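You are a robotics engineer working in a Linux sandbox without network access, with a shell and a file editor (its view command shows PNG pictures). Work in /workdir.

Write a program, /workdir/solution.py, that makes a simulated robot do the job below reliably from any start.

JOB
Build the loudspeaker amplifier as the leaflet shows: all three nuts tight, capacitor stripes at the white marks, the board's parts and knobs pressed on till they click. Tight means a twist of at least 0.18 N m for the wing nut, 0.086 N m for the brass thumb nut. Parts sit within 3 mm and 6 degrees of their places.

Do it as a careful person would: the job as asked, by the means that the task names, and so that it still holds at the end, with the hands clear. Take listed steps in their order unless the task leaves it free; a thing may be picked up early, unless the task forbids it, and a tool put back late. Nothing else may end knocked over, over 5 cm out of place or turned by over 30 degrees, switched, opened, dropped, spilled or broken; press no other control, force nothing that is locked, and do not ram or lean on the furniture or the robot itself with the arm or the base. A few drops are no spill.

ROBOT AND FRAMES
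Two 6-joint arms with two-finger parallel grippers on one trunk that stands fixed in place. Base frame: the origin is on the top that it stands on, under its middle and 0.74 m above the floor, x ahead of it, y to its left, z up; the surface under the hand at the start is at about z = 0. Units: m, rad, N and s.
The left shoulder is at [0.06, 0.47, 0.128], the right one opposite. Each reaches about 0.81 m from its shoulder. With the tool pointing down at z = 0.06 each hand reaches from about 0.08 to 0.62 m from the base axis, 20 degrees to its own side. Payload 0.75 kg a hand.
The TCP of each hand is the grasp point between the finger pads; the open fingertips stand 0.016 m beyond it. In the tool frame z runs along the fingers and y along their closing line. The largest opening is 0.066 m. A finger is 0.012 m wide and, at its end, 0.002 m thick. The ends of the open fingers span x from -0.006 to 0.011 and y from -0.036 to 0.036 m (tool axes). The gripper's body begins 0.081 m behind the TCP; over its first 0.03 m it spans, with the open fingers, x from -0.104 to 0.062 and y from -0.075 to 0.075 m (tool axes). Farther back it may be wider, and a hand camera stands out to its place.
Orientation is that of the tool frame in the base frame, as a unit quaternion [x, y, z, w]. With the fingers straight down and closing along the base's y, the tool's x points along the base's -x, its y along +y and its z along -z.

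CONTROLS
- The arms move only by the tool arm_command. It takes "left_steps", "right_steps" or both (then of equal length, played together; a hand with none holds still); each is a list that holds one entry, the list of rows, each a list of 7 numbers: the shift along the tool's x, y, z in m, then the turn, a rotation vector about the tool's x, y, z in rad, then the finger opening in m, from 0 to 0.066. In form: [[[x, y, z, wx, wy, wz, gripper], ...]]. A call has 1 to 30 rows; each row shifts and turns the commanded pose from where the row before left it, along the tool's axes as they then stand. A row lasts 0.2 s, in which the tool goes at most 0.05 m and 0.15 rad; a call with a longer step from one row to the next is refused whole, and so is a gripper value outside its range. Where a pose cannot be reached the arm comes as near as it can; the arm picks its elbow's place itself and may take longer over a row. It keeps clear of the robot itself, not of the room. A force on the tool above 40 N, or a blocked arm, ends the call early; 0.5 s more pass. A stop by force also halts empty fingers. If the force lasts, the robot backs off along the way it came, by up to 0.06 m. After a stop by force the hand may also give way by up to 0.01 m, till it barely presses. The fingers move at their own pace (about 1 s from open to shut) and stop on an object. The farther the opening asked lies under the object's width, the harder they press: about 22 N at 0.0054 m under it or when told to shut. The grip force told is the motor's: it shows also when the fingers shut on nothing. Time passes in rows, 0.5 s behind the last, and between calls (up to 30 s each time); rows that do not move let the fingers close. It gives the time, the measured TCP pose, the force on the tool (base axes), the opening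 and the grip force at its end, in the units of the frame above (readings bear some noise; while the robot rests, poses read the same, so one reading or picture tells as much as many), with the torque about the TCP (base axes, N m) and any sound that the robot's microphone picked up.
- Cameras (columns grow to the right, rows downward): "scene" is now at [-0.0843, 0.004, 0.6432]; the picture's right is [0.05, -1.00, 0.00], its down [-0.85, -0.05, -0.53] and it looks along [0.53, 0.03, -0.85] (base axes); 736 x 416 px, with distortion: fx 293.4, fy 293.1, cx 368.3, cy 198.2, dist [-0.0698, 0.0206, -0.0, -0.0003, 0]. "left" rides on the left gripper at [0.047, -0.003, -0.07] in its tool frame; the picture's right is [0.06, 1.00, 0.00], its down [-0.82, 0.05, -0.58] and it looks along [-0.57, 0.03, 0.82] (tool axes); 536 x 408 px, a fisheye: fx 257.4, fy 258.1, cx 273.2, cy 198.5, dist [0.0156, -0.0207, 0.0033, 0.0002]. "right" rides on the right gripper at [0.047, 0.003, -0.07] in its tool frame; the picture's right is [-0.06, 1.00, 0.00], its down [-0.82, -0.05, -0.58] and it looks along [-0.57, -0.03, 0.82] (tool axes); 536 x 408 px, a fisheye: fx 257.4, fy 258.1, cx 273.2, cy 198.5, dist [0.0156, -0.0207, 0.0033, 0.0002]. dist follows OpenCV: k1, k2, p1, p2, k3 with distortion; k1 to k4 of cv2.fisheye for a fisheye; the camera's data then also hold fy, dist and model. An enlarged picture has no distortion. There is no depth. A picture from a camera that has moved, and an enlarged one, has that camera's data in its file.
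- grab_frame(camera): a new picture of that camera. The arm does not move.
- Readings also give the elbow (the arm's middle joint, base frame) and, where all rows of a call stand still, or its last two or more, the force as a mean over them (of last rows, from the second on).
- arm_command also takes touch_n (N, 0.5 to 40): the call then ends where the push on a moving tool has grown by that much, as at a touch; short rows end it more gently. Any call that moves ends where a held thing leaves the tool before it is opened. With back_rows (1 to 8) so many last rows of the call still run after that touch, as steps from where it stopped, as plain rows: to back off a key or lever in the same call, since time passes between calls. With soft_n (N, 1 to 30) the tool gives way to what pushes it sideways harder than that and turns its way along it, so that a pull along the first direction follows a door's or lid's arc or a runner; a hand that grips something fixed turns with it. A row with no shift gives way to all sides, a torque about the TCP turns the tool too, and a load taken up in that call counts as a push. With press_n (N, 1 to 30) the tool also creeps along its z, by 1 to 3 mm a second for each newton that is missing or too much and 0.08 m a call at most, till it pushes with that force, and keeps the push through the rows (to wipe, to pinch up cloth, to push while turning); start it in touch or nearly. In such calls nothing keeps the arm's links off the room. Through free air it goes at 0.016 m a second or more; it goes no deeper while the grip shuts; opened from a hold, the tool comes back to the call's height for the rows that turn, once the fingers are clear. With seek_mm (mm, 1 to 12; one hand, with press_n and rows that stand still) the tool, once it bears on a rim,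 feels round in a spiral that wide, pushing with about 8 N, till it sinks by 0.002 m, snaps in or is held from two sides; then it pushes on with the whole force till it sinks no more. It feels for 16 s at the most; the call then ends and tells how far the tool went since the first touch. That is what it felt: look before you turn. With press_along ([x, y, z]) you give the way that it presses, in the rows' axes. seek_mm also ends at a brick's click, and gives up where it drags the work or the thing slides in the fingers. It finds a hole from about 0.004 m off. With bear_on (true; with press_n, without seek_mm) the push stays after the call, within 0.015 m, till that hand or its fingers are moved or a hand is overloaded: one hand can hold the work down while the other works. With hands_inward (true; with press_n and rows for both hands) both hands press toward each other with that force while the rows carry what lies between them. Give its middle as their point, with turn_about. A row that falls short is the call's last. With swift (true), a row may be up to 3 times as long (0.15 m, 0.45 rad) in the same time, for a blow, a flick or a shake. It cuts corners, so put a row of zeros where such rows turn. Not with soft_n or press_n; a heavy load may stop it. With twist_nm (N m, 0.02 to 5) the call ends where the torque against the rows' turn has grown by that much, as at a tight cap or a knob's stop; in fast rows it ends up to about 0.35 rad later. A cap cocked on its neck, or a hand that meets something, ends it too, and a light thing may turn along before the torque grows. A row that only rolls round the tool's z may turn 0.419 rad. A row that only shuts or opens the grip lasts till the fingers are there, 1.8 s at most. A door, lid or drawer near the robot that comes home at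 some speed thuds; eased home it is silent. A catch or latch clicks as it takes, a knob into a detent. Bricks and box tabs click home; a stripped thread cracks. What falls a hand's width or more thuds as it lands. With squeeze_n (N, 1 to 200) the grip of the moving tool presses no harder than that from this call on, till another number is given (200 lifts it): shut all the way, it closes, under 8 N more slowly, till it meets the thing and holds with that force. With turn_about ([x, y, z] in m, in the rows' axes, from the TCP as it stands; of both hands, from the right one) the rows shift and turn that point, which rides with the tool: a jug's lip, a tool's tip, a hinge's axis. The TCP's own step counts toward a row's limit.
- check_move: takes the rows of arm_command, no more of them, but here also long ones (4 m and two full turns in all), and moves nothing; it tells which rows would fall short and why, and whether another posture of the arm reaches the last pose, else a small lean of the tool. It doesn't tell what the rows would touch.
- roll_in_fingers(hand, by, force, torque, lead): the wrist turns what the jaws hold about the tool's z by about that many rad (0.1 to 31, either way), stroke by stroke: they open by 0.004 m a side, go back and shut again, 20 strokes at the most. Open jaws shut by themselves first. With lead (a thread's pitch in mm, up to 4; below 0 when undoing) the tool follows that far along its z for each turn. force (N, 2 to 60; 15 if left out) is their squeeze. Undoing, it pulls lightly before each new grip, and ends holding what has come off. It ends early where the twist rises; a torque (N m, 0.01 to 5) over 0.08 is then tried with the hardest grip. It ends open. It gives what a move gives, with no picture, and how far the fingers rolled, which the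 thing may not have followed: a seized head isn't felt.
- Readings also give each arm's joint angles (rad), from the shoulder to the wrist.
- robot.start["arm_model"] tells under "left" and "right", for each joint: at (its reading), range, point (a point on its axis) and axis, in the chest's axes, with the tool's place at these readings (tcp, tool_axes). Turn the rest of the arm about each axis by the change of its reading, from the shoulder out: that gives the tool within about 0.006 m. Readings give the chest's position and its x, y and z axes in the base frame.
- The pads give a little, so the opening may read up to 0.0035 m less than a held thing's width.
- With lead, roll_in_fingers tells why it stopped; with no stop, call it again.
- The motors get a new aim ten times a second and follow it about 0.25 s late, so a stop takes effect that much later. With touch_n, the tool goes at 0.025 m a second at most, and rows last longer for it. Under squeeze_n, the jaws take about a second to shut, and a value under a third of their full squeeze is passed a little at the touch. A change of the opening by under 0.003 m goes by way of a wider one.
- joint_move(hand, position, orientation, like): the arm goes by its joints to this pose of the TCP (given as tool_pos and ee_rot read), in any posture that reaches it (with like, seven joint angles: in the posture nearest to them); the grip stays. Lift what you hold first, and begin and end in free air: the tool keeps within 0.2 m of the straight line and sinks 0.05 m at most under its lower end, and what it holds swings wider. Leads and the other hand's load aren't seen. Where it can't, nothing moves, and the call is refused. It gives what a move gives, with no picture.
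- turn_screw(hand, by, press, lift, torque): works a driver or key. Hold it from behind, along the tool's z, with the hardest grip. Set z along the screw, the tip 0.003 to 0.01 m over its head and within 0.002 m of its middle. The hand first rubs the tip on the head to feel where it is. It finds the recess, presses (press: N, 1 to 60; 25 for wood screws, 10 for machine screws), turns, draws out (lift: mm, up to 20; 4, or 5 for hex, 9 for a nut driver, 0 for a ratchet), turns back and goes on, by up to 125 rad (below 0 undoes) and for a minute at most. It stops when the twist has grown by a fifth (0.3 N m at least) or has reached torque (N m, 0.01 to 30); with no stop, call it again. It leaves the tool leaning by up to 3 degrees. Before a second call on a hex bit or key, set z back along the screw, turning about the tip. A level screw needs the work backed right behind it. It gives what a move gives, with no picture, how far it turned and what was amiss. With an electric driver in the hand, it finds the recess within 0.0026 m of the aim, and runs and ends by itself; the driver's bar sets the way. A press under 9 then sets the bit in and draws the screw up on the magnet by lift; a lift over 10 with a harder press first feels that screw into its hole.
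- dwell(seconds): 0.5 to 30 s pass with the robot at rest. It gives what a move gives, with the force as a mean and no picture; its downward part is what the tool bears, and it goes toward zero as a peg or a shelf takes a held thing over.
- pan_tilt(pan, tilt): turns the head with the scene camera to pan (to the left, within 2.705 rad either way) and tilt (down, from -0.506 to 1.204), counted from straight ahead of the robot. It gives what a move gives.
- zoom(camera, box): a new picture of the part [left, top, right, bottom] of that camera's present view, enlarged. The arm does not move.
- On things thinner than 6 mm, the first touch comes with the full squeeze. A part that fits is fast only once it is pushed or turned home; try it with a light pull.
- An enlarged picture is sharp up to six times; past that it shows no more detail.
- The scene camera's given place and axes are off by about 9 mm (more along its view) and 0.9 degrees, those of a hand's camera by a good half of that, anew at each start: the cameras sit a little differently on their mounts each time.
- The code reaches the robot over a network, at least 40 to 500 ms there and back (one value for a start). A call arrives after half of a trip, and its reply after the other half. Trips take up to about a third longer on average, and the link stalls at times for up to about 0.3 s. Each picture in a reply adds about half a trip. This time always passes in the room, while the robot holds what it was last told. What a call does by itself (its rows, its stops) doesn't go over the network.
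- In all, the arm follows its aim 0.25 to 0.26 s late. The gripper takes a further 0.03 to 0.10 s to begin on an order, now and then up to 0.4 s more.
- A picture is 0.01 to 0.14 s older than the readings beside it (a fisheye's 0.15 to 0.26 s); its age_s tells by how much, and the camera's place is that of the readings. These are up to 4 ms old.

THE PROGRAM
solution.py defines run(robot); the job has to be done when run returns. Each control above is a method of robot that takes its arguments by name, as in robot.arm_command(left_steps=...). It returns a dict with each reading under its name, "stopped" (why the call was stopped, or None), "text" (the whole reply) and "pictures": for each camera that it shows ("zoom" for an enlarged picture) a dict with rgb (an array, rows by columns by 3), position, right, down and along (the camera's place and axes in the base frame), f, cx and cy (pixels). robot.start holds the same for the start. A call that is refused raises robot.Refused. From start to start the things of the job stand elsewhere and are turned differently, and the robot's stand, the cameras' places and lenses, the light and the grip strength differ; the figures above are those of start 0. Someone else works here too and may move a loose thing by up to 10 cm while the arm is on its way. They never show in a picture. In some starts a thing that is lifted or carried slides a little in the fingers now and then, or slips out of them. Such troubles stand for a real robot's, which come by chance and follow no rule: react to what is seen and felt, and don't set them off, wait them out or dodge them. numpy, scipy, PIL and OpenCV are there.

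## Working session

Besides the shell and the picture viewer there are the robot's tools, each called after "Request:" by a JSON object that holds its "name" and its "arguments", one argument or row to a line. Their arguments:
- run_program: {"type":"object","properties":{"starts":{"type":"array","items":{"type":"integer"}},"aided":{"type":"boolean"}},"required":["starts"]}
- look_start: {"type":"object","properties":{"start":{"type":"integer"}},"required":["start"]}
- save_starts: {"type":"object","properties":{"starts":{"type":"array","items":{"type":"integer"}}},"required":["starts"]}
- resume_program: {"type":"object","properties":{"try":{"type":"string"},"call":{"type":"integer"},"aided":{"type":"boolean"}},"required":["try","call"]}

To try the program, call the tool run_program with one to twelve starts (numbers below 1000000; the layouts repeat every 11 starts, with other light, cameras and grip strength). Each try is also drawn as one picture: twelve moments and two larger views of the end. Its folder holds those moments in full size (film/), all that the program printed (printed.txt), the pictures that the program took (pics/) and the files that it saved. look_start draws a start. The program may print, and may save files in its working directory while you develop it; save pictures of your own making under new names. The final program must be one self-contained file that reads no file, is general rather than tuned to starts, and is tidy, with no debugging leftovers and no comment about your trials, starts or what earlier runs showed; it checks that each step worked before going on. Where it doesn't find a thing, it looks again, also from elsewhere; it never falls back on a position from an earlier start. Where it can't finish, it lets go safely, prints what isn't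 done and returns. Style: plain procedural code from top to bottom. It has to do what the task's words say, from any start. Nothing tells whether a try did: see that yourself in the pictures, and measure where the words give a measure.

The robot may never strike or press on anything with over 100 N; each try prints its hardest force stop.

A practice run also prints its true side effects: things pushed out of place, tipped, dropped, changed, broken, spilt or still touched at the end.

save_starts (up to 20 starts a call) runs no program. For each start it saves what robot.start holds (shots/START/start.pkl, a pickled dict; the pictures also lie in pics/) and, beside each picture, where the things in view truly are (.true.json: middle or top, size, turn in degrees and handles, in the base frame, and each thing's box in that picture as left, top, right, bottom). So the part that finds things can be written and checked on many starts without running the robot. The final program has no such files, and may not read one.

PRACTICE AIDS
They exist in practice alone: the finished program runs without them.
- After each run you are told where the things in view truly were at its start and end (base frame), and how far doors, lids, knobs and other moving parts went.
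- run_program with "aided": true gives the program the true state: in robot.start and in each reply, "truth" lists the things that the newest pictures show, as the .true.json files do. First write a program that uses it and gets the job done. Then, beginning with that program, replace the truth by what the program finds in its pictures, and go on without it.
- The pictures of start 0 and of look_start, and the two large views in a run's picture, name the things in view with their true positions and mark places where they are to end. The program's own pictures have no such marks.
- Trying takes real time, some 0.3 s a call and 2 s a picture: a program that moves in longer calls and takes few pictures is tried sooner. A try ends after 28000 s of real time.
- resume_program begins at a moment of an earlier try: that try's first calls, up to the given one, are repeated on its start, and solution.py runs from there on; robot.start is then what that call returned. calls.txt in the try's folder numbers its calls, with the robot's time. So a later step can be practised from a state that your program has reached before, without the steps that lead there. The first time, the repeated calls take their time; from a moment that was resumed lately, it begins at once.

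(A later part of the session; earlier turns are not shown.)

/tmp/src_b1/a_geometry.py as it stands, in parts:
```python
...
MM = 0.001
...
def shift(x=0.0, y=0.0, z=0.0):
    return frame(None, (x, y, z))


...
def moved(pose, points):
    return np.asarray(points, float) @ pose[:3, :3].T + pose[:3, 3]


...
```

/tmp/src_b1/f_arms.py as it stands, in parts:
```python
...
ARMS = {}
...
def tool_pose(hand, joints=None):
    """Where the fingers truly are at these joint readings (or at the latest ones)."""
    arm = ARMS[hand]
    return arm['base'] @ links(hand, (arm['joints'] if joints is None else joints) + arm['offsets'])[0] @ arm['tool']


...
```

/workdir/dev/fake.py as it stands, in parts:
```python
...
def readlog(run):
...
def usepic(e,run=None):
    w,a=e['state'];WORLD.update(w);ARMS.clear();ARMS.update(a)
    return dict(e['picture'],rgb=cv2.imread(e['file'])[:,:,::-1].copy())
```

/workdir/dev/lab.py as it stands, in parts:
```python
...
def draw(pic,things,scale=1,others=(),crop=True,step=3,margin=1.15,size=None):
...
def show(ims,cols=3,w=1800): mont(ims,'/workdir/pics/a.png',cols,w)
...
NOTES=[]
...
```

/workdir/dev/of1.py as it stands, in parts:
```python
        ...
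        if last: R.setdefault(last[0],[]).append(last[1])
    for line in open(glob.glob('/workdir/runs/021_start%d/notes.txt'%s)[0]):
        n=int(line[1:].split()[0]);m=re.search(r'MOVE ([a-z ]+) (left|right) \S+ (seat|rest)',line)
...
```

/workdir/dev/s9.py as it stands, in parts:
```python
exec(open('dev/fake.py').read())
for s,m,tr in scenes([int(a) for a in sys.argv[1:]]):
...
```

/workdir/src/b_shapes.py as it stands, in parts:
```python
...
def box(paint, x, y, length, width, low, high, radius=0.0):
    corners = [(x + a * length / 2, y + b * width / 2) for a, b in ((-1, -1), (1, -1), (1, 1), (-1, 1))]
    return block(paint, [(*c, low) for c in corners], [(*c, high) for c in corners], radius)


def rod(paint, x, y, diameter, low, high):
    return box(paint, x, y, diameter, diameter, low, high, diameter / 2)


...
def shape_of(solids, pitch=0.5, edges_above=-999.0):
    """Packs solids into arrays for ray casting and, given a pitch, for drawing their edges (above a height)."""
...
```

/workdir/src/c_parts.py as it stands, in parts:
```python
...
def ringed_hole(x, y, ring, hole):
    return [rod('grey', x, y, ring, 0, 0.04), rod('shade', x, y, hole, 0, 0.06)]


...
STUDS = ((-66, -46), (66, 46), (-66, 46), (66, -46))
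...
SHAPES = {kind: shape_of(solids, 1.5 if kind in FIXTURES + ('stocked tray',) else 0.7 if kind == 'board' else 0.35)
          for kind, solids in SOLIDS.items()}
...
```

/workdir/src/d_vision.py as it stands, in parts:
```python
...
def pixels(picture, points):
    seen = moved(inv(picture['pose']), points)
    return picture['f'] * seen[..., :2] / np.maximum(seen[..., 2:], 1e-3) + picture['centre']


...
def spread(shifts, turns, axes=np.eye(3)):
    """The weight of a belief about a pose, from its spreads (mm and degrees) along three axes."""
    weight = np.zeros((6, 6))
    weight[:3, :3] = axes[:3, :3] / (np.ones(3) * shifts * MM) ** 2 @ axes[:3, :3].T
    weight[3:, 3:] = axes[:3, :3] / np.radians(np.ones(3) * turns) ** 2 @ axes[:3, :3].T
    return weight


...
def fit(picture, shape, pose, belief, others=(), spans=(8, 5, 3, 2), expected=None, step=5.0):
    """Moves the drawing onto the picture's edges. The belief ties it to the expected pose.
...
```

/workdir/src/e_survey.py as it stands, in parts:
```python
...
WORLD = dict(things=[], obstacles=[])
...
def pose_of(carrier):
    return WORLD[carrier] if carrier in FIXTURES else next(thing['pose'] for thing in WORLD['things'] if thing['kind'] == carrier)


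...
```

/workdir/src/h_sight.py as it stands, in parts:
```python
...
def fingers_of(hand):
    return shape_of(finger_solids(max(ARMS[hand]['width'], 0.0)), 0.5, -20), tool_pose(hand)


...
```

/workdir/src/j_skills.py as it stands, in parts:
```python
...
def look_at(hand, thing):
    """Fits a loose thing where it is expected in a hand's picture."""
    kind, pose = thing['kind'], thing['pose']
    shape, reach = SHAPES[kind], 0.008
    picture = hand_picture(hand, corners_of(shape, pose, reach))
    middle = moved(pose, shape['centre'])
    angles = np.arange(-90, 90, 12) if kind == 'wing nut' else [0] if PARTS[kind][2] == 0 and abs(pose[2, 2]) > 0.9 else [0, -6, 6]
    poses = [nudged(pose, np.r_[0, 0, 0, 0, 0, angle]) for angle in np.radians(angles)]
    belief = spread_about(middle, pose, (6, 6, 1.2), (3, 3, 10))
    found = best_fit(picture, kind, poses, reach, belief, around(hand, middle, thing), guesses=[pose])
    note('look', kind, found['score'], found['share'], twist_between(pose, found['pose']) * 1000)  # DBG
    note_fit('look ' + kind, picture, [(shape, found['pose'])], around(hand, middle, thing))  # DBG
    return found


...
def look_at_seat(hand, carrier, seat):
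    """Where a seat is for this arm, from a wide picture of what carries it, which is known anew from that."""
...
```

```bash
cd /workdir; cat src/c_parts.py src/b_shapes.py; cat dev/lab.py
```

```text
def polar(radius, degrees, z):
    return radius * np.cos(np.radians(degrees)), radius * np.sin(np.radians(degrees)), z


def ringed_hole(x, y, ring, hole):
    return [rod('grey', x, y, ring, 0, 0.04), rod('shade', x, y, hole, 0, 0.06)]


def capacitor_solids():
    solids = [rod('blue', 0, 0, 22, 1, 29), rod('blue', 0, 0, 20, 0, 30), rod('pale', 0, 0, 16.3, 30, 30.05)]
    for a, b in ((155, 180), (180, 205)):
        solids.append(block('white', [polar(8.2, a, 3.5), polar(11.25, a, 3.5), polar(11.25, b, 3.5), polar(8.2, b, 3.5)],
                            [polar(8.2, a, 30.3), polar(11.25, a, 29.7), polar(11.25, b, 29.7), polar(8.2, b, 30.3)]))
    return solids + [rod('metal', x, y, 1.5, -5.7, 0) for x, y in CAPACITOR_PINS]


def wing_nut_solids():
    solids = [rod('side', 0, 0, 13, 0, 7.9), rod('grey', 0, 0, 12.6, 7.9, 8), rod('shade', 0, 0, 6.6, 8, 8.05)]
    for sign in (-1, 1):
        for corners in (((5.3, 2), (11.3, 4), (16, 13), (5.3, 8)), ((5.3, 8), (16, 13), (13, 17), (8.8, 15.2))):
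            solids.append(block('side', *([(sign * x, y, z) for x, z in corners] for y in (-1.4, 1.4))))
    return solids


def board_solids():
    solids = [box('green', 0, 0, 150, 110, -2, 0), box('amber', -2, 2, 15.5, 21.7, 0, 20),
              box('black', *CARD_SEAT[:2], 41.5, 8.8, 0, 8.7), box('black', *FUSE_SEAT[:2], 23.6, 8.8, 0, 8.7)]
    for x, y in STUDS:
        solids += ringed_hole(x, y, 10, 4.8)
    for sign in (-1, 1):
        solids += ringed_hole(SINK_SEAT[0] + sign * 12.7, SINK_SEAT[1], 5.3, 3.1)
    for x, y, _ in CAPACITOR_SEATS:
        solids += [rod('white', x, y, 26.8, 0, 0.01), rod('green', x, y, 25.1, 0, 0.02),
                   box('white', x - 10.4, y, 4.2, 14, 0, 0.03)]
        for dx, dy in CAPACITOR_PINS:
            solids += ringed_hole(x + dx, y + dy, 4.5, 2.3)
    for x, y, _ in KNOB_SEATS:
        solids += [box('teal', x, y, 12.7, 11.6, 0, 8), rod('metal', x, y, 5.8, 8, 18)]
    return solids


def chassis_solids():
    solids = [box('side', 0, 0, 270, 135.8, PLATE - 2, PLATE - 0.05), box('grey', 0, 0, 270, 135.8, PLATE - 0.05, PLATE),
              rod('metal', *BOLT, 5.4, PLATE, 54.5)]
    solids += [box('black', 0, sign * 69, 270, 2.2, 2, 15.5) for sign in (-1, 1)]
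    return solids + [rod('metal', BOARD_MIDDLE + x, y, 3.6, PLATE, 30.2 if x * y > 0 else 27) for x, y in STUDS]


def tray_solids(length, width, height):
    return [box('side', 0, 0, length, width, 0, height - 0.05), box('wood', 0, 0, length, width, height - 0.05, height)]


def finger_solids(opening):
    solids = []
    for sign in (-1, 1):
        tip, root, wide, base = ([(x, sign * (opening / MM / 2 + y), z) for x, y in ((x0, y0), (x1, y0), (x1, y1), (x0, y1))]
                                 for x0, x1, y0, y1, z in ((-1.9, 8.05, -0.07, 1.36, 16), (-18.7, 17, 4.6, 22, -30),
                                                           (-18.7, 17, 4.6, 60, -30), (-33, 19, 8.6, 60, -70)))
        solids += [block('black', root, tip), block('black', base, wide)]
    return solids


# Places on the chassis and on the board; a seat is where the underside of a part's body ends up.
PLATE = 8.0
BOLT = (-90, 0)
BOARD_MIDDLE = 50
STUDS = ((-66, -46), (66, 46), (-66, 46), (66, -46))
CAPACITOR_PINS = ((5, 0), (-5, 3.3), (-5, -3.3))
CAPACITOR_SEATS = ((-44, 30, 0), (-44, 1, 0))
FUSE_SEAT, CARD_SEAT, SINK_SEAT = (-32, -34, 9), (44, 6, 9), (12, 42, 0)
KNOB_SEATS = ((-1, -38, 8.2), (24, -38, 8.2), (49, -38, 8.2))
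TRAY_HOLES = {'capacitor': ((90, 52), (90, 0)), 'sink': ((90, -52),), 'card': ((45, 39),), 'fuse': ((45, -39),)}

SOLIDS = {
    'mat': [box('mat', 0, 0, 315, 725.5, -0.1, 0)],
    'chassis': chassis_solids(),
    'small tray': tray_solids(226, 164, 14) + [rod('shade', 90, y, 15.6, 14, 14.05) for y in (0, 52)]
    + [box('shade', 90, -52, 4, 29.2, 14, 14.05), box('shade', 45, -39, 2.3, 16.4, 14, 14.05)]
    + [rod('wood', -90, y, 3, 14, 19) for y in (-58.5, -19.5, 19.5, 58.5)],
    'large tray': tray_solids(270, 180, 8) + [box('wood', -72, y, 90, 8, 8, 18) for y in (-46, 46)]
    + [rod('wood', 98, y, size, 8, top) for y in (-48, 48) for size, top in ((26, 20), (5, 28))],
    'board': board_solids(),
    'pad': [rod('black', 0, 0, 56, 0.5, 2.7), rod('side', 0, 0, 8, 2.7, 2.75)],
    'disc': [rod('side', 0, 0, 44, 0, 2.9), rod('grey', 0, 0, 43.6, 2.9, 3), rod('side', 0, 0, 8, 3, 3.05)],
    'transformer': [rod('copper', 0, 0, size, 21, top) for size, top in ((58.3, 21.6), (57.8, 24.5), (56.6, 27), (55, 28.8), (53, 29.8))]
    + [rod('side', 0, 0, size, low, 9.6) for size, low in ((57.8, 5.5), (56.6, 3), (53, 0))]
    + [rod('yellow', 0, 0, 58.5, 9.6, 21.5), rod('black', 0, 0, 27.2, 29.8, 29.9), rod('shade', 0, 0, 7.4, 29.9, 30)],
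    'wing nut': wing_nut_solids(),
    'spacer': [rod('white', 0, 0, 12, 0.45, 11.55), rod('white end', 0, 0, 11.3, 0.25, 11.75), rod('side', 0, 0, 5, 0.2, 11.8)],
    'thumb nut': [rod('brass', 0, 0, 16.1, 4.4, 12.1), rod('brass end', 0, 0, 15.1, 4, 13), rod('brass', 0, 0, 10, 0, 4),
                  rod('shade', 0, 0, 5.6, -0.05, 13.05)],
    'capacitor': capacitor_solids(),
    'fuse': [box('orange', 0, 0, 18.9, 4.3, 0.15, 11.85), box('orange end', 0, 0, 18.85, 4.25, 0.1, 11.9)]
    + [box('metal', x, 0, 5, 0.8, -6.1, 0.1) for x in (-4.75, 4.75)],
    'card': [box('red', 0, 0, 38, 1.5, 0, 28), box('shade', 0, 0, 20.2, 5.6, 9.5, 21.2), box('brass', 0, 0, 30, 1.5, -5.2, 0)],
    'sink': [box('black', 0, 0, 36, 4, 0, 30)] + [box('black', x, 0, 1.4, 14, 0, 30) for x in np.linspace(-17.3, 17.3, 8)]
    + [rod('metal', x, 0, 2.4, -5.5, 0) for x in (-12.7, 12.7)],
}
SOLIDS.update({f'{paint} knob': [rod(paint, 0, 0, 17.7, 0, 15.25), rod(paint, 0, 0, 16.2, 15.25, 16),
                                 rod('grey', 0, 0, 11.9, 16, 16.05), rod('shade', 0, 0, 6.6, 0, -0.05)]
               for paint in ('red', 'black')})
SOLIDS['stocked tray'] = SOLIDS['large tray'] + [rod('black', 98, 48, 56, 20, 23), rod('grey', 98, -48, 44, 20, 23)]
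ROOM_BY_THE_MAT = [box('side', 0, 620, 1600, 200, 0, 900), box('side', -70, -428, 26, 26, 0, 8), box('side', -70, -589, 142, 300, 0, 11),
                   box('side', -70, -593, 130, 300, 0, 39), box('side', -70, -615, 125, 260, 0, 80)]
ROBOT_STAND = [rod('side', 0, 0, 104, 0, 25), rod('side', 0, 0, 72, 0, 700)] + [rod('side', 50, y, 240, 0, 80) for y in (-470, 470)]
FIXTURES = ('mat', 'chassis', 'small tray', 'large tray')
SHAPES = {kind: shape_of(solids, 1.5 if kind in FIXTURES + ('stocked tray',) else 0.7 if kind == 'board' else 0.35)
          for kind, solids in SOLIDS.items()}

# The loose things in the order of search: how many, the paint that gives them away, and in how many
# ways they fit their seat (0: turned any way).
PARTS = {
    'board': (1, 'green', 1), 'transformer': (1, 'copper', 0), 'capacitor': (2, 'blue', 1), 'card': (1, 'red', 2),
    'fuse': (1, 'amber', 2), 'thumb nut': (2, 'brass', 0), 'red knob': (1, 'red', 0), 'pad': (1, 'black', 0),
    'sink': (1, 'black', 2), 'black knob': (2, 'black', 0), 'disc': (1, 'grey', 0), 'spacer': (4, 'white', 0),
    'wing nut': (1, 'grey', 2),
}


# ---------------------------------------------------------------- drawings of the things

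# Hue (degrees), saturation and brightness ranges of each paint in a white-balanced picture.
PAINTS = {
    'any': (0, 360, 0.0, 1.0, 0.0, 2.0),
    'side': (0, 360, 0.0, 1.0, 0.0, 2.0),
    'black': (0, 360, 0.0, 0.6, 0.0, 0.27),
    'white': (0, 360, 0.0, 0.25, 0.42, 2.0),
    'grey': (0, 360, 0.0, 0.2, 0.33, 2.0),
    'metal': (0, 360, 0.0, 0.26, 0.22, 2.0),
    'shade': (0, 360, 0.0, 1.0, 0.0, 0.5),
    'pale': (270, 575, 0.0, 0.6, 0.1, 2.0),
    'red': (354, 373, 0.6, 1.0, 0.2, 2.0),
    'orange': (18, 26, 0.42, 1.0, 0.25, 2.0),
    'amber': (20, 33, 0.6, 1.0, 0.3, 2.0),
    'copper': (16, 26, 0.6, 1.0, 0.2, 2.0),
    'brass': (34, 48, 0.62, 1.0, 0.2, 2.0),
    'yellow': (47, 64, 0.55, 1.0, 0.25, 2.0),
    'green': (118, 150, 0.3, 1.0, 0.12, 2.0),
    'teal': (152, 185, 0.3, 1.0, 0.12, 2.0),
    'blue': (218, 260, 0.25, 1.0, 0.15, 2.0),
    'mat': (200, 213, 0.3, 0.55, 0.15, 2.0),
    'wood': (27, 40, 0.28, 0.52, 0.2, 2.0),
}
# An end face has a paint of its own, so that its rim counts as an edge.
PAINTS.update({name + ' end': PAINTS[name] for name in ('white', 'brass', 'orange')})
PAINT = {name: index for index, name in enumerate(PAINTS)}
PAINT_RANGES = np.array(list(PAINTS.values()), np.float32)
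BLOCK_FACES = ((0, 3, 1), (4, 5, 7), (0, 1, 4), (1, 2, 5), (2, 3, 6), (3, 0, 7))
BLOCK_EDGES = ((4, 5), (5, 6), (6, 7), (7, 4), (0, 1), (1, 2), (2, 3), (3, 0), (0, 4), (1, 5), (2, 6), (3, 7))


def block(paint, bottom, top, radius=0.0):
    """A convex solid between two quadrilaterals; with a radius, the upright cylinder inside it."""
    return PAINT[paint], np.array([*bottom, *top], float) * MM, radius * MM


def box(paint, x, y, length, width, low, high, radius=0.0):
    corners = [(x + a * length / 2, y + b * width / 2) for a, b in ((-1, -1), (1, -1), (1, 1), (-1, 1))]
    return block(paint, [(*c, low) for c in corners], [(*c, high) for c in corners], radius)


def rod(paint, x, y, diameter, low, high):
    return box(paint, x, y, diameter, diameter, low, high, diameter / 2)


def edge_points(corners, radius, pitch):
    """Points along a solid's edges: place, direction, rank along the edge, side (for a cylinder's flanks)."""
    flat = norm(corners[4] - corners[0]) < 0.25 * MM
    lines = [(corners[a], corners[b], 0) for a, b in BLOCK_EDGES[:4 if flat else 12]]
    runs = []
    if radius:
        low, high = corners[:4].mean(0), corners[4:].mean(0)
        lines = [] if flat else [(low, high, -1), (low, high, 1)]
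        count = max(12, int(2 * np.pi * radius / pitch + 0.37))
        angle = np.arange(count) * 2 * np.pi / count
        out = np.c_[np.cos(angle), np.sin(angle), 0 * angle]
        for middle in [high] if flat else [high, low]:
            runs.append(np.c_[middle + radius * out, np.cross(UP, out), np.arange(count), 0 * angle])
    for start, end, side in lines:
        count = int(norm(end - start) / pitch + 0.37)
        rank = np.arange(count)
        runs.append(np.c_[start + np.outer((rank + 0.5) / max(count, 1), end - start),
                          np.tile(unit(end - start), (count, 1)), rank - count // 2, np.full(count, side)])
    return np.vstack(runs)


def shape_of(solids, pitch=0.5, edges_above=-999.0):
    """Packs solids into arrays for ray casting and, given a pitch, for drawing their edges (above a height)."""
    corners = np.array([solid[1] for solid in solids])
    middle = corners.mean(1)
    faces = corners[:, np.array(BLOCK_FACES)]
    normal = unit(np.cross(faces[:, :, 1] - faces[:, :, 0], faces[:, :, 2] - faces[:, :, 0]))
    normal *= np.sign(((faces[:, :, 0] - middle[:, None]) * normal).sum(2))[..., None]
    low, high = corners.min((0, 1)), corners.max((0, 1))
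    shape = dict(paint=np.array([solid[0] for solid in solids]), radius=np.array([solid[2] for solid in solids]),
                 middle=middle, extent=norm(corners - middle[:, None], axis=2).max(1), normal=normal,
                 offset=(faces[:, :, 0] * normal).sum(2), corners=corners, low=low, high=high, centre=(low + high) / 2, size=norm(high - low) / 2)
    if pitch:
        runs = [edge_points(solid[1], solid[2], pitch * MM) for solid in solids]
        runs = [run[run[:, 2] > edges_above * MM] for run in runs]
        points = np.vstack(runs)
        shape.update(point=points[:, :3], direction=points[:, 3:6], rank=points[:, 6].astype(int), side=points[:, 7],
                     pitch=pitch * MM, owner=np.repeat(np.arange(len(solids)), [len(run) for run in runs]))
    return shape
import sys,os,time,pickle,glob
sys.path.insert(0,'/workdir/dev')
for _f in sorted(glob.glob('/workdir/src/*.py')): exec(compile(open(_f).read(),_f,'exec'))
exec(open('/workdir/dev/load.py').read())
from mont import mont
np.set_printoptions(precision=3,suppress=True,linewidth=170)
def topic(p,gain=(1,1,1)):
    return dict(rgb=p['rgb'],f=p['f'],centre=np.array([p['cx'],p['cy']]),pose=frame(np.array([p['right'],p['down'],p['along']]).T@np.eye(3),p['position']),gain=np.array(gain,'f')/255)
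def ortho(p):
    u,_,v=np.linalg.svd(p['pose'][:3,:3]);p['pose'][:3,:3]=u@v;return p
def draw(pic,things,scale=1,others=(),crop=True,step=3,margin=1.15,size=None):
    E=[outline(pic,s,T,[t for j,t in enumerate(things) if j!=i]+list(others),step) for i,(s,T) in enumerate(things)]
    im=pic['rgb'][:,:,::-1];o=np.zeros(2,int)
    sp=np.vstack([e['spot'] for e in E])
    if crop and len(sp):
        c=(sp.min(0)+sp.max(0))/2;h=(sp.max(0)-sp.min(0))/2*margin+6
        if size: h[:]=h.max()
        o=np.maximum(c-h,0).astype(int);e=(c+h).astype(int);im=im[o[1]:e[1],o[0]:e[0]]
    if size: scale=size/max(im.shape[:2])
    im=cv2.resize(im,None,fx=scale,fy=scale,interpolation=cv2.INTER_CUBIC if scale>1 else cv2.INTER_AREA)
    for e in E:
        if len(e['spot'])==0: continue
        off,m=match_edges(pic,e,2)
        for s,a,b in zip((e['spot']-o+0.5)*scale-0.5,off,m):
            cv2.circle(im,tuple(int(v) for v in s*8),7,(0,255,0) if abs(a)<1 and b>0.3 else (255,0,255),-1,cv2.LINE_AA,3)
    return im
def show(ims,cols=3,w=1800): mont(ims,'/workdir/pics/a.png',cols,w)
def rdpose(r,h):
    from scipy.spatial.transform import Rotation as Ro
    return frame(Ro.from_quat(r[h+'_ee_rot']).as_matrix(),r[h+'_tool_pos'])

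from scipy.spatial import cKDTree
def fitdims(build,par,views,free=None,rounds=(6,4,3,2,2),prior=1.5,verbose=True,step=3):
    """views: dicts pic,pose,belief,others,w,key (views with one key share the pose)"""
    par=dict(par);free=list(par) if free is None else free;p0=dict(par);n=len(free);G={}
    for i,v in enumerate(views): v.setdefault('exp',v['pose'].copy());G.setdefault(v.get('key',i),[]).append(v)
    mk=lambda p,v:build(p,v) if build.__code__.co_varnames[1:2]==("v",) else build(p)
    for span in rounds:
        cache={};data=[]
        for g in G.values():
            rows=[]
            for v in g:
                ck=v.get('w')
                if ck not in cache: cache[ck]=mk(par,v),[mk(dict(par,**{k:par[k]+1e-5}),v) for k in free]
                sh,D=cache[ck];pic=v['pic']
                e=outline(pic,sh,v['pose'],v.get('others',()),step);v['score']=0
                if len(e['spot'])<8: continue
                off,m=match_edges(pic,e,span);v['score']=np.mean(m/(1+(off/1.2)**4))
                eye=moved(inv(v['pose']),pic['pose'][:3,3])
                def loc(s):
                    l=s['point'];side=s['side'][:,None];away=(eye-l)*[1,1,0];sh_=np.minimum(s['radius'][s['owner'],None]*abs(side)/norm(away,axis=1)[:,None],1)
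                    return l+sh_**2*away+side*sh_*np.sqrt(1-sh_**2)*np.cross(UP,away)
                L=loc(sh);idx=cKDTree(L).query(e['local'])[1]
                Jp=edge_slopes(pic,moved(v['pose'],e['local']),e['normal'],v['pose'][:3,3])
                Jd=np.array([(Jp[:,:3]*((loc(d)[idx]-L[idx])@v['pose'][:3,:3].T)).sum(1)/1e-5 if len(d['point'])==len(L) else 0*off for d in D]).reshape(n,len(off)).T
                rows.append(np.c_[Jp,Jd,off,m])
            if rows: data.append([g,np.vstack(rows),np.zeros(6)])
        d=np.zeros(n)
        for sc in(span,span/2,span/3,span/4):
            A=np.eye(n)/prior**2;b=np.array([p0[k]-par[k] for k in free])/prior**2;keep=[]
            for g,R,x in data:
                v=g[0];Jp,Jd,off,m=R[:,:6],R[:,6:-2],R[:,-2],R[:,-1];w=m/(1+((off-Jp@x-Jd@d)/sc)**2)**2
                Hp=inv(Jp.T*w@Jp+v['belief']);X=Jd.T*w@Jp;gp=Jp.T@(w*off)+v['belief']@twist_between(v['pose'],v['exp'])
                A+=Jd.T*w@Jd-X@Hp@X.T;b+=Jd.T@(w*off)-X@Hp@gp;keep.append((Hp,X,gp))
            d=np.linalg.solve(A,b)
            for dat,(Hp,X,gp) in zip(data,keep): dat[2]=Hp@(gp-X.T@d)
        for k,x in zip(free,d): par[k]+=x
        for g,R,x in data:
            for v in g: v['pose']=nudged(v['pose'],x)
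    sd=np.sqrt(np.diag(inv(A)))
    if verbose: print(' '.join('%s=%.2f(%.2f)'%(k,par[k],s) for k,s in zip(free,sd)),'| score %.2f'%np.mean([v['score'] for v in views]))
    return par
def note(*a): NOTES.append(a)
NOTES=[]
def scenes(S=range(22,33)):
    for s in S:
        L,P=loadrun('010_start%d'%s);m=ortho(topic(mosaic([getpic(e) for e in P[1:17]])));yield s,m,L[-1]['truth']
```

```bash
cd /workdir; cat src/a_geometry.py | sed -n 1,200p | grep -E "^def |^[A-Z]" ; sed -n 1,282p src/e_survey.py
```

```text
Poses are 4x4 matrices in the base frame, in metres. Part drawings are in millimetres.
MM = 0.001
UP = np.array([0.0, 0.0, 1.0])
def rotation(vector):
def rotation_vector(pose):
def frame(turn=None, place=(0, 0, 0)):
def shift(x=0.0, y=0.0, z=0.0):
def about_x(angle):
def about_y(angle):
def about_z(angle):
def moved(pose, points):
def nudged(pose, twist):
def twist_between(start, end):
def unit(vectors):
def heading(pose):
def angle_between(a, b):
def wrapped(angle):

# ---------------------------------------------------------------- what is where

# WORLD holds what is known of the room: the pose of each fixture and the list of loose things.
WORLD = dict(things=[], obstacles=[])
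GOOD_SCORE = 0.33


def fixtures():
    return [(SHAPES[kind], WORLD[kind]) for kind in FIXTURES if kind in WORLD]


def things_in_place(but=None):
    return [(SHAPES[thing['kind']], thing['pose']) for thing in WORLD['things']
            if thing is not but and thing['pose'] is not None]


def near(things, point, radius):
    return [(shape, pose) for shape, pose in things if norm(moved(pose, shape['centre']) - point) < radius + shape['size']]


def pose_of(carrier):
    return WORLD[carrier] if carrier in FIXTURES else next(thing['pose'] for thing in WORLD['things'] if thing['kind'] == carrier)


def follow_fixture(kind, old, new):
    """Slides a tray, or the chassis with all that is on it, as a frame on it has gone from one pose to another."""
    change = shift(*new[:2, 3]) @ about_z(twist_between(old, new)[5]) @ shift(*-old[:2, 3])
    WORLD[kind] = change @ WORLD[kind]
    for thing in WORLD['things']:
        if kind == 'chassis' and thing['seat'] is not None and thing['pose'] is not None:
            thing['pose'] = change @ thing['pose']


def level_at(point):
    """The height of the surface that a small thing would rest on here."""
    level = 0.0
    decks = [(WORLD[kind], size, height) for kind, size, height in
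             (('small tray', (113, 82), 14), ('large tray', (135, 90), 8), ('chassis', (135, 70), PLATE))]
    decks += [(WORLD['large tray'] @ shift(0.098, y), (13, 13), 20) for y in (-0.048, 0.048)]
    decks += [(thing['pose'], (75, 55), 0) for thing in WORLD['things'] if thing['kind'] == 'board' and thing['done']]
    for pose, size, height in decks:
        if (abs(moved(inv(pose), point)[:2]) < np.array(size) * MM).all():
            level = max(level, pose[2, 3] + height * MM)
    return level


def tray_seats(kind):
    return [WORLD['small tray'] @ shift(x * MM, y * MM, 14 * MM) @ about_z(np.pi / 2) for x, y in TRAY_HOLES.get(kind, ())]


def turns(kind, count):
    ways = PARTS[kind][2]
    return [about_z(angle) for angle in np.arange(count // ways if ways else 1) * 2 * np.pi / count]


def rest_poses(kind, level):
    """The ways a thing can rest on a surface, each with its middle above the origin."""
    shape = SHAPES[kind]
    ways = []
    if kind not in ('card', 'fuse', 'sink'):
        ways += [(turn, -shape['low'][2]) for turn in turns(kind, 36 if kind == 'board' else 24)]
    if kind in ('thumb nut', 'red knob', 'black knob'):
        ways.append((about_x(np.pi), shape['high'][2]))
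    if kind not in ('board', 'pad', 'disc', 'transformer'):
        ways += [(about_z(angle) @ about_x(np.pi / 2), shape['high'][1])
                 for angle in np.arange(12 if kind == 'spacer' else 24) * np.pi / 12]
    return [frame(turn, (*-moved(turn, shape['centre'])[:2], level + height)) for turn, height in ways]


def best_fit(picture, kind, poses, reach, belief, others, tries=3, guesses=()):
    """Searches for a thing in these poses and fits the likeliest ones, and the guesses as they are."""
    shape = SHAPES[kind]
    best = unseen(poses[0])
    for pose in [*search(picture, shape, poses, reach, others, 45 if shape['size'] > 0.06 else 22)[:tries], *guesses]:
        middle = moved(pose, shape['centre'])
        rough = facing(picture, middle, 1.5 * shape['size'], shape['size'] / (110 if shape['size'] > 0.06 else 40))
        found = fit(rough, shape, pose, belief, others, (7, 5, 3), step=3)
        found = fit(picture, shape, found['pose'], belief, others, (5, 3, 2), pose)
        if found['score'] > best['score']:
            best = found
    if kind in ('capacitor', 'sink') and best['score'] > 0.1:
        ends = [np.eye(4)] + [shift(z=0.03) @ about_y(np.pi)] * int(best['pose'][2, 2] < 0.5)
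        rolls = turns(kind, 36 if kind == 'capacitor' else 2)
        poses = [likeliest(picture, shape, [best['pose'] @ end @ roll for roll in rolls], others) for end in ends]
        best = max((fit(picture, shape, pose, belief, others, (3, 2)) for pose in poses), key=lambda found: found['score'])
    return best


def examine(picture, kind, spot, others):
    """Tries a thing of this kind at a spot of a scene picture, on each surface that it could stand on."""
    shape = SHAPES[kind]
    belief = spread((10, 10, 8), (7, 7, 15)) if kind == 'board' else spread((10, 10, 0.7), (3, 3, 15))
    rise = shape['centre'][2] - shape['low'][2]
    around = [on_level(picture, spot, height + rise) + (dx, dy, 0) for height in (0, 0.02)
              for dx, dy in ((0, 0), (0.008, 0), (-0.008, 0), (0, 0.008), (0, -0.008))]
    best = unseen(np.eye(4))
    for level in [0.014] if kind == 'board' else sorted({level_at(point) for point in around}):
        point = on_level(picture, spot, level + rise)
        poses = [shift(*point[:2]) @ pose for pose in rest_poses(kind, level)]
        poses += [seat @ turn for seat in tray_seats(kind) if norm(seat[:2, 3] - point[:2]) < 0.02 and level > 0.01
                  for turn in turns(kind, 24 if kind == 'capacitor' else 2)]
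        found = best_fit(picture, kind, poses, 0.006 + 0.3 * shape['size'], belief, near(others, point, 0.06),
                         6 if kind == 'wing nut' else 3)
        if kind != 'board' and abs(level_at(moved(found['pose'], shape['centre'])) - level) > MM:
            found['score'] *= 0.8
        found['score'] *= min(1.0, found['share'] / 0.6) ** 2
        if found['score'] > best['score']:
            best = found
    return best


def shrunk(picture, factor):
    return dict(picture, rgb=cv2.resize(picture['rgb'], None, fx=1 / factor, fy=1 / factor, interpolation=cv2.INTER_AREA),
                f=picture['f'] / factor, centre=(picture['centre'] + 0.5) / factor - 0.5)


def in_work_area(points):
    x, y = points[..., 0], points[..., 1]
    inside = (x > -0.07) & (x < 0.68) & (y > WORLD['kit edge'] - 0.02) & (y < WORLD['wall'] - 0.01)
    for foot, right, left in WORLD['leaflets']:
        inside &= (x < foot) | (y < right - 0.6 * (x - foot)) | (y > left + 0.6 * (x - foot))
    for cx, cy, radius in ((0, 0, 0.055), (0.05, 0.47, 0.105), (0.05, -0.47, 0.105)):
        inside &= np.hypot(x - cx, y - cy) > radius
    return inside


def paint_spots(picture, kind, known):
    """Middles of the patches of a thing's paint in a wide picture that no known thing accounts for."""
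    small, paint = shrunk(picture, 2), PARTS[kind][1]
    mask = likeness(to_hsv(small, small['rgb']), PAINT[paint]) > 0.75
    spots = np.c_[columns, rows]
    keep = in_work_area(on_level(small, spots, 0.008))
    eye = small['pose'][:3, 3]
    _, under, which = cast_all([(grown(shape), pose) for shape, pose in [(SHAPES['chassis'], WORLD['chassis'])] + known], eye,
                               unit(rays_through(small, spots[keep])))
    on_plate, on_board = (which == 0) & (under == PAINT['grey']), (under == PAINT['green']) & (paint != 'green')
    if paint in ('grey', 'white'):
        plate = np.zeros(mask.shape + (1,), np.float32)
        plate[rows[keep], columns[keep], 0] = on_plate
        usual = cv2.blur(small['rgb'] * plate, (45, 45)) / (cv2.blur(plate, (45, 45))[..., None] + 1e-6)
        on_plate &= abs(small['rgb'] / (usual + 1) - 1).max(2)[rows[keep], columns[keep]] > 0.13
        on_board[:] = False
    keep[keep] = (which < 0) | on_plate | on_board
    mask[rows[~keep], columns[~keep]] = False
    mask = cv2.morphologyEx(mask.astype(np.uint8), cv2.MORPH_OPEN, np.ones((2, 2)))
    count, _, stats, middles = cv2.connectedComponentsWithStats(cv2.morphologyEx(mask, cv2.MORPH_CLOSE, np.ones((7, 7))))
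    spots = []
    for index in range(1, count):
        size = SHAPES[kind]['size'] * small['f'] / norm(on_level(small, middles[index], 0) - eye)
        if (0.02 if kind == 'wing nut' else 0.2) < stats[index, cv2.CC_STAT_AREA] / size ** 2 < 6:
            spots.append(middles[index] * 2 + 0.5)
    return spots


def grown(shape, margin=1.5 * MM):
    """The shape made a little larger all round, for ray casting."""
    return dict(shape, offset=shape['offset'] + margin, extent=shape['extent'] + 2 * margin,
                radius=np.where(shape['radius'] > 0, shape['radius'] + margin, 0))


def misses_at(kind, pose):
    """How often a hand has come in vain for such a thing here."""
    return sum(one == kind and norm((place - pose)[:3, 3]) < 0.012 for one, place in WORLD['misses'])


def find_kind(picture, kind, hands):
    """Fits of all the unknown things of one kind that a wide picture shows, the surest first."""
    known = things_in_place() + hands
    found = [examine(picture, kind, spot, known + fixtures()[1:]) for spot in paint_spots(picture, kind, known)]
    for candidate in found:
        candidate['score'] *= 0.6 ** misses_at(kind, candidate['pose'])
    sure, taken = [], [moved(pose, shape['centre']) for shape, pose in known if shape is SHAPES[kind]]
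    for candidate in sorted(found, key=lambda one: -one['score']):
        middle = moved(candidate['pose'], SHAPES[kind]['centre'])
        if candidate['score'] > GOOD_SCORE and in_work_area(middle) and all(norm(middle - other) > 0.011 for other in taken):
            sure.append(candidate)
            taken.append(middle)
    note('find', kind, [round(float(one['score']), 2) for one in found])  # DBG
    return sure


def top_view(picture):
    """The bench seen straight from above: its colours and the place of each cell."""
    x, y = np.meshgrid(np.arange(0.0, 0.7, 0.003), np.arange(-0.5, 0.66, 0.003), indexing='ij')
    points = np.stack([x, y, 0 * x], -1)
    small = shrunk(picture, 4)
    return cv2.remap(small['rgb'], pixels(small, points).astype(np.float32), None, cv2.INTER_LINEAR), points


def patches(mask, least):
    """The connected patches of a mask with at least so many cells, the largest first."""
    count, labels, stats, _ = cv2.connectedComponentsWithStats(
        cv2.morphologyEx(mask.astype(np.uint8), cv2.MORPH_OPEN, np.ones((3, 3))))
    return [labels == 1 + index for index in np.argsort(-stats[1:, cv2.CC_STAT_AREA]) if stats[1 + index, cv2.CC_STAT_AREA] >= least]


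def white_balance(colours, brightness=0.55):
    """Gains that make the chassis plate, of which these are colours, a middle grey."""
    return (brightness / np.maximum(np.median(colours, 0), 1)).astype(np.float32)


def find_fixtures(picture):
    """Finds the mat, the chassis and the trays, and corrects the picture's colours and its camera's pose by them."""
    top, points = top_view(picture)
    hsv = to_hsv(picture, top)
    blue = patches((abs(hsv[..., 0] - 207) < 14) & (hsv[..., 1] > 0.32) & (points[..., 1] > -0.34), 150)
    if not blue:
        return False
    cells = points[np.any(blue, 0)]
    low, high = cells.min(0), cells.max(0)
    over_mat = ((points[..., 1] > low[1]) & (points[..., 1] < high[1]) & (points[..., 0] < high[0] + 0.012)
                & (points[..., 0] > 0.08))
    grey = patches(over_mat & (hsv[..., 1] < 0.26) & (hsv[..., 2] > 0.2) & (abs(hsv[..., 0] - 35) > 25) | over_mat & (hsv[..., 1] < 0.13), 1500)
    if not grey:
        return False
    picture['gain'] = white_balance(top[grey[0]])
    hsv = to_hsv(picture, top)
    (x, y), sides, angle = cv2.minAreaRect(points[grey[0]][:, :2].astype(np.float32))
    lengthwise = np.radians(angle if sides[0] > sides[1] else angle + 90)
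    loose = spread(15, 1.2)
    found = {'mat': best_fit(picture, 'mat', [shift(*(low + high) / 2) @ about_z(a) for a in (-0.03, 0, 0.03)], 0.08, loose, [], 1)}
    level_camera(picture, found)
    flat = spread((15, 15, 1), (0.3, 0.3, 3))
    found['chassis'] = best_fit(picture, 'chassis', [shift(x, y) @ about_z(lengthwise + a) for a in (0, np.pi)], 0.03, flat, [])
    middle = found['mat']['pose'][:3, 3]
    for kind, offset, reach in (('small tray', (-0.03, -0.25, 0), 0.07), ('large tray', (-0.03, 0.24, 0), 0.1)):
        poses = [shift(*middle + offset) @ about_z(a) for a in np.radians(np.arange(-42, 43, 3))]
        found[kind] = best_fit(picture, 'stocked tray' if kind == 'large tray' else kind, poses, reach, flat,
                               [(SHAPES['mat'], found['mat']['pose'])])
    for _ in range(2):
        for kind in FIXTURES:
            others = [(SHAPES[other], found[other]['pose']) for other in FIXTURES if other != kind]
            found[kind] = fit(picture, SHAPES[kind], found[kind]['pose'], spread(3, 0.5), others, (4, 3, 2))
        level_camera(picture, found)
    note('fixtures', {kind: round(found[kind]['score'], 2) for kind in FIXTURES})  # DBG
    if min(one['score'] for one in found.values()) < 0.18 or found['chassis']['score'] < 0.35:
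        return False
    WORLD.update({kind: found[kind]['pose'] for kind in FIXTURES})
    WORLD['bench'] = shape_of([(paint, moved(WORLD[kind], corners), radius) for kind in FIXTURES
                               for paint, corners, radius in SOLIDS[kind]], 1.5)
    find_surroundings(picture)
    return True


def level_camera(picture, found):
    """Moves the camera so that the fixtures lie flat on the bench, and settles their poses."""
    total, pull, levers = np.diag(np.diag(spread(20, 2))[2:5]), np.zeros(3), {}
    for kind, one in found.items():
        x, y, z = one['pose'][:3, 3]
        levers[kind] = np.array([z, -one['pose'][1, 2], one['pose'][0, 2]]), np.array([[1, y, -x], [0, 1, 0], [0, 0, 1]])
        weight = inv(inv(one['weight'] + spread(50, 10))[2:5, 2:5] + inv(spread(0.7, 0.05))[2:5, 2:5])
        total += levers[kind][1].T @ weight @ levers[kind][1]
        pull -= levers[kind][1].T @ weight @ levers[kind][0]
    lift, roll, pitch = np.linalg.solve(total, pull)
    correction = frame(rotation([roll, pitch, 0]), (0, 0, lift))
    picture['pose'] = correction @ picture['pose']
    for kind, one in found.items():
        weight = one['weight'] + spread(50, 10)
        off = levers[kind][0] + levers[kind][1] @ [lift, roll, pitch]
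        dx, dy, turn = np.linalg.solve(weight[np.ix_([0, 1, 5], [0, 1, 5])], weight[[0, 1, 5], 2:5] @ off)
        pose = correction @ one['pose']
        one['pose'] = shift(pose[0, 3] + dx, pose[1, 3] + dy) @ about_z(heading(pose) + turn)


def find_surroundings(picture):
    """Finds what the arms have to keep clear of: the wall, the other kit on its red mat, the leaflets."""
    top, points = top_view(picture)
    x, y = points[:, 0, 0], points[0, :, 1]
    far, middle = WORLD['mat'][0, 3] + 0.1575, WORLD['mat'][1, 3]
    WORLD['wall'], WORLD['kit edge'] = middle + 0.52, middle - 0.405
    paper = to_hsv(picture, top)[..., 1] < 0.16
    strip = paper[(x > far + 0.045) & (x < far + 0.065)].mean(0) * (y > WORLD['kit edge']) * (y < WORLD['wall'] - 0.03)
    centre = y[np.convolve(strip, np.ones(int(0.436 / (y[1] - y[0]))), 'same').argmax()]
    foot = x[((paper[:, abs(y - centre) < 0.2].mean(1) > 0.5) & (x > far) | (x > far + 0.04)).argmax()]
    WORLD['leaflets'] = [(foot, centre - 0.218, centre + 0.218), (far + 0.003, middle - 0.88, middle - 0.448)]
    solids = [(paint, moved(WORLD['mat'], corners), radius) for paint, corners, radius in ROOM_BY_THE_MAT] + ROBOT_STAND
    for foot, right, left in np.array(WORLD['leaflets']) / MM:
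        solids.append(block('side', *([(x, y, z) for x, y in ((front, right), (950, right), (950, left), (front, left))]
                                      for front, z in ((foot, 0), (foot + 148, 265)))))
    WORLD['obstacles'] = solids
```

```bash
cd /workdir; cat > dev/sd1.py <<'E'
exec(open('dev/fake.py').read())
import re
STUD=shape_of([rod('metal',0,0,3.6,0,8.2)],0.3); RING=shape_of([box('green',0,0,18,18,-2,0)]+ringed_hole(0,0,10,4.8),0.3,-0.001)
ims=[]
for s in sys.argv[1:]:
    L=readlog('022_start'+s); N=open(glob.glob('runs/022_start'+s)[0]+'/notes.txt').read().split('\n')
    offs=[(int(l[1:].split()[0]),l) for l in N if '] sunk' in l]
    P=[e for e in L if e['what']=='picture']
    for i,e in enumerate(P[:-1]):
        w,a=e['state'];h=e['tag'];held=a[h]['held']
        if not held or held['kind']!='thumb nut' or P[i+1]['n']!=e['n']+1: continue
        nx=[l for n,l in offs if 0<n-e['n']<14]
        if not nx: continue
        pic=usepic(P[i+1]); globals()['hand_picture']=lambda *a,**k:pic
        seats=[shift(x*MM,y*MM) for x,y in STUDS[:2]]; st=min(seats,key=lambda t:norm((pose_of('board')@t-tool_pose(h))[:2,3]))
        seat=look_at_seat(h,'board',st); sc=NOTES[-1][3]; chs=WORLD['chassis']@shift(0.05,0,0.022)@st
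        grip=ARMS[h]['held']['grip'];pic=usepic(e); pic['gain']=pic['gain']*1.0;T=tool_pose(h)
        oth=[fingers_of(h),(SHAPES['thumb nut'],T@grip)]
        r=fit(pic,RING,seat,spread((3,3,0.01),0.01),oth+[(STUD,seat)],(14,9,5,3,2),step=3)
        u=fit(pic,STUD,r['pose'],spread((1,1,0.01),0.01),oth+[(RING,r['pose'])],(8,5,3,2),step=3)
        t=lambda X:((X-seat)[:3,3]@T[:3,:2])*1000
        v=np.array(re.findall(r'-?[\d.]+',nx[0].split('sunk')[1]),float); sk=(seat[:3,:2]@v[:2])@T[:3,:2]
        np.set_printoptions(precision=1)
        print(s,e['n'],h[0],'e%.2f'%sc,'ring%.2f'%r['score'],t(r['pose']),'stud%.2f'%u['score'],t(u['pose']),'chassis',t(chs),'sunk',sk,'h',v[2],'OK' if v[2]<6.5 else '')
        c=pixels(pic,moved(seat,(0,0,0.003))).astype(int);im=draw(pic,[(RING,r['pose']),(STUD,u['pose'])],2,oth,crop=False,step=5)
        for z in (0,0.0082): cv2.drawMarker(im,tuple((pixels(pic,moved(seat,(0,0,z)))*2).astype(int).tolist()),(0,0,255),0,14,1)
        im=cv2.copyMakeBorder(im,300,300,300,300,0)[max(c[1],-60)*2+150:max(c[1],-60)*2+450,c[0]*2+150:c[0]*2+450].copy();cv2.putText(im,'%s %d'%(s,e['n']),(4,18),0,0.6,(0,255,255),2);ims.append(im)
show(ims,6,1800)
E
python3 dev/sd1.py 131 128 122
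```

```text
131 491 r e0.69 ring0.44 [-0.1  0.1] stud0.45 [-0.2 -0. ] chassis [0. 0.] sunk [-0.9  0.4] h 9.5 
131 507 r e0.50 ring0.61 [-0.2  0. ] stud0.43 [ 0.4 -0.4] chassis [-0.  0.] sunk [-1.4 -0.7] h 9.05 
131 543 l e0.70 ring0.61 [-0.2  0.2] stud0.41 [0.2 0.5] chassis [-0.  0.] sunk [ 0.3 -0.2] h 7.65 
131 664 r e0.71 ring0.43 [-0.  0.] stud0.44 [ 0.  -0.1] chassis [-0. -0.] sunk [-1.1 -0.3] h 8.53 
131 700 r e0.72 ring0.55 [-0.1  0.2] stud0.73 [ 0.4 -0.4] chassis [0. 0.] sunk [-1.  -0.5] h 8.32 
131 736 r e0.69 ring0.46 [-0.1  0. ] stud0.54 [-1.1 -0.2] chassis [-0.  0.] sunk [-0.8  0.7] h 9.75 
131 749 r e0.67 ring0.46 [-0.  0.] stud0.46 [-0.  -0.2] chassis [-0. -0.] sunk [-1.1  0.2] h 9.52 
131 782 r e0.70 ring0.41 [-0.1  0. ] stud0.47 [ 0.  -0.1] chassis [0. 0.] sunk [-0.7  0.1] h 8.82 
131 795 r e0.68 ring0.44 [-0.3 -0.2] stud0.53 [-0.3 -0.3] chassis [0. 0.] sunk [-0.3 -0. ] h 8.48 
131 831 r e0.70 ring0.43 [-0.2 -0.1] stud0.50 [-0.1 -0.3] chassis [0. 0.] sunk [-0.7  0.5] h 9.16 
131 845 r e0.70 ring0.48 [-0.  0.] stud0.57 [-1.  -0.4] chassis [-0.  0.] sunk [-0.8  0.3] h 9.24 
131 878 r e0.68 ring0.52 [-0.   0.1] stud0.61 [-1.  -0.4] chassis [0. 0.] sunk [-1.6 -0.1] h 8.8 
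131 891 r e0.70 ring0.55 [-0.   0.2] stud0.52 [-0.  -0.2] chassis [0. 0.] sunk [-2.2 -1.2] h 9.44 
131 927 r e0.69 ring0.54 [-0.   0.1] stud0.56 [-1.  -0.3] chassis [0. 0.] sunk [-2.3 -0.1] h 8.89 
131 943 r e0.70 ring0.46 [-0. -0.] stud0.53 [ 0.  -0.2] chassis [-0.  0.] sunk [ 0.2 -0. ] h 9.57 
131 978 r e0.71 ring0.58 [0.1 0.1] stud0.53 [ 0.2 -0.3] chassis [-0.  0.] sunk [-1.4 -0.7] h 8.81 
128 559 l e0.70 ring0.63 [-0.2  0.2] stud0.58 [0.2 0.3] chassis [-0.  0.] sunk [-0.4 -1.1] h 3.82 OK
128 651 r e0.80 ring0.51 [-0.3  0.1] stud0.58 [-0.8 -0.4] chassis [-0. -0.] sunk [-1.2 -0.9] h 9.73 
128 665 r e0.81 ring0.54 [-0.1  0.1] stud0.48 [-0.5 -0.6] chassis [-0. -0.] sunk [-1.8 -0.9] h 9.52 
128 698 r e0.79 ring0.54 [-0.2  0. ] stud0.59 [-0.7 -0.5] chassis [0. 0.] sunk [-1.2 -1.5] h 9.3 
128 711 r e0.80 ring0.49 [-0.2  0.1] stud0.52 [-0.7 -0.5] chassis [0. 0.] sunk [-1.1 -1.5] h 8.98 
128 744 r e0.80 ring0.48 [-0.3  0.2] stud0.58 [-0.8 -0.4] chassis [0. 0.] sunk [-2.1 -1.4] h 9.32 
128 758 r e0.71 ring0.52 [0.1 0.1] stud0.54 [-0.6 -0.7] chassis [ 0. -0.] sunk [-0.2  0.5] h 8.97 
122 468 r e0.55 ring0.66 [-0.1  0. ] stud0.55 [-1.  -0.1] chassis [ 0. -0.] sunk [-0.8 -0.9] h 9.36 
122 589 l e0.72 ring0.68 [-0.1  0.2] stud0.50 [0.1 0.4] chassis [ 0. -0.] sunk [0.3 0.6] h 8.06 
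```

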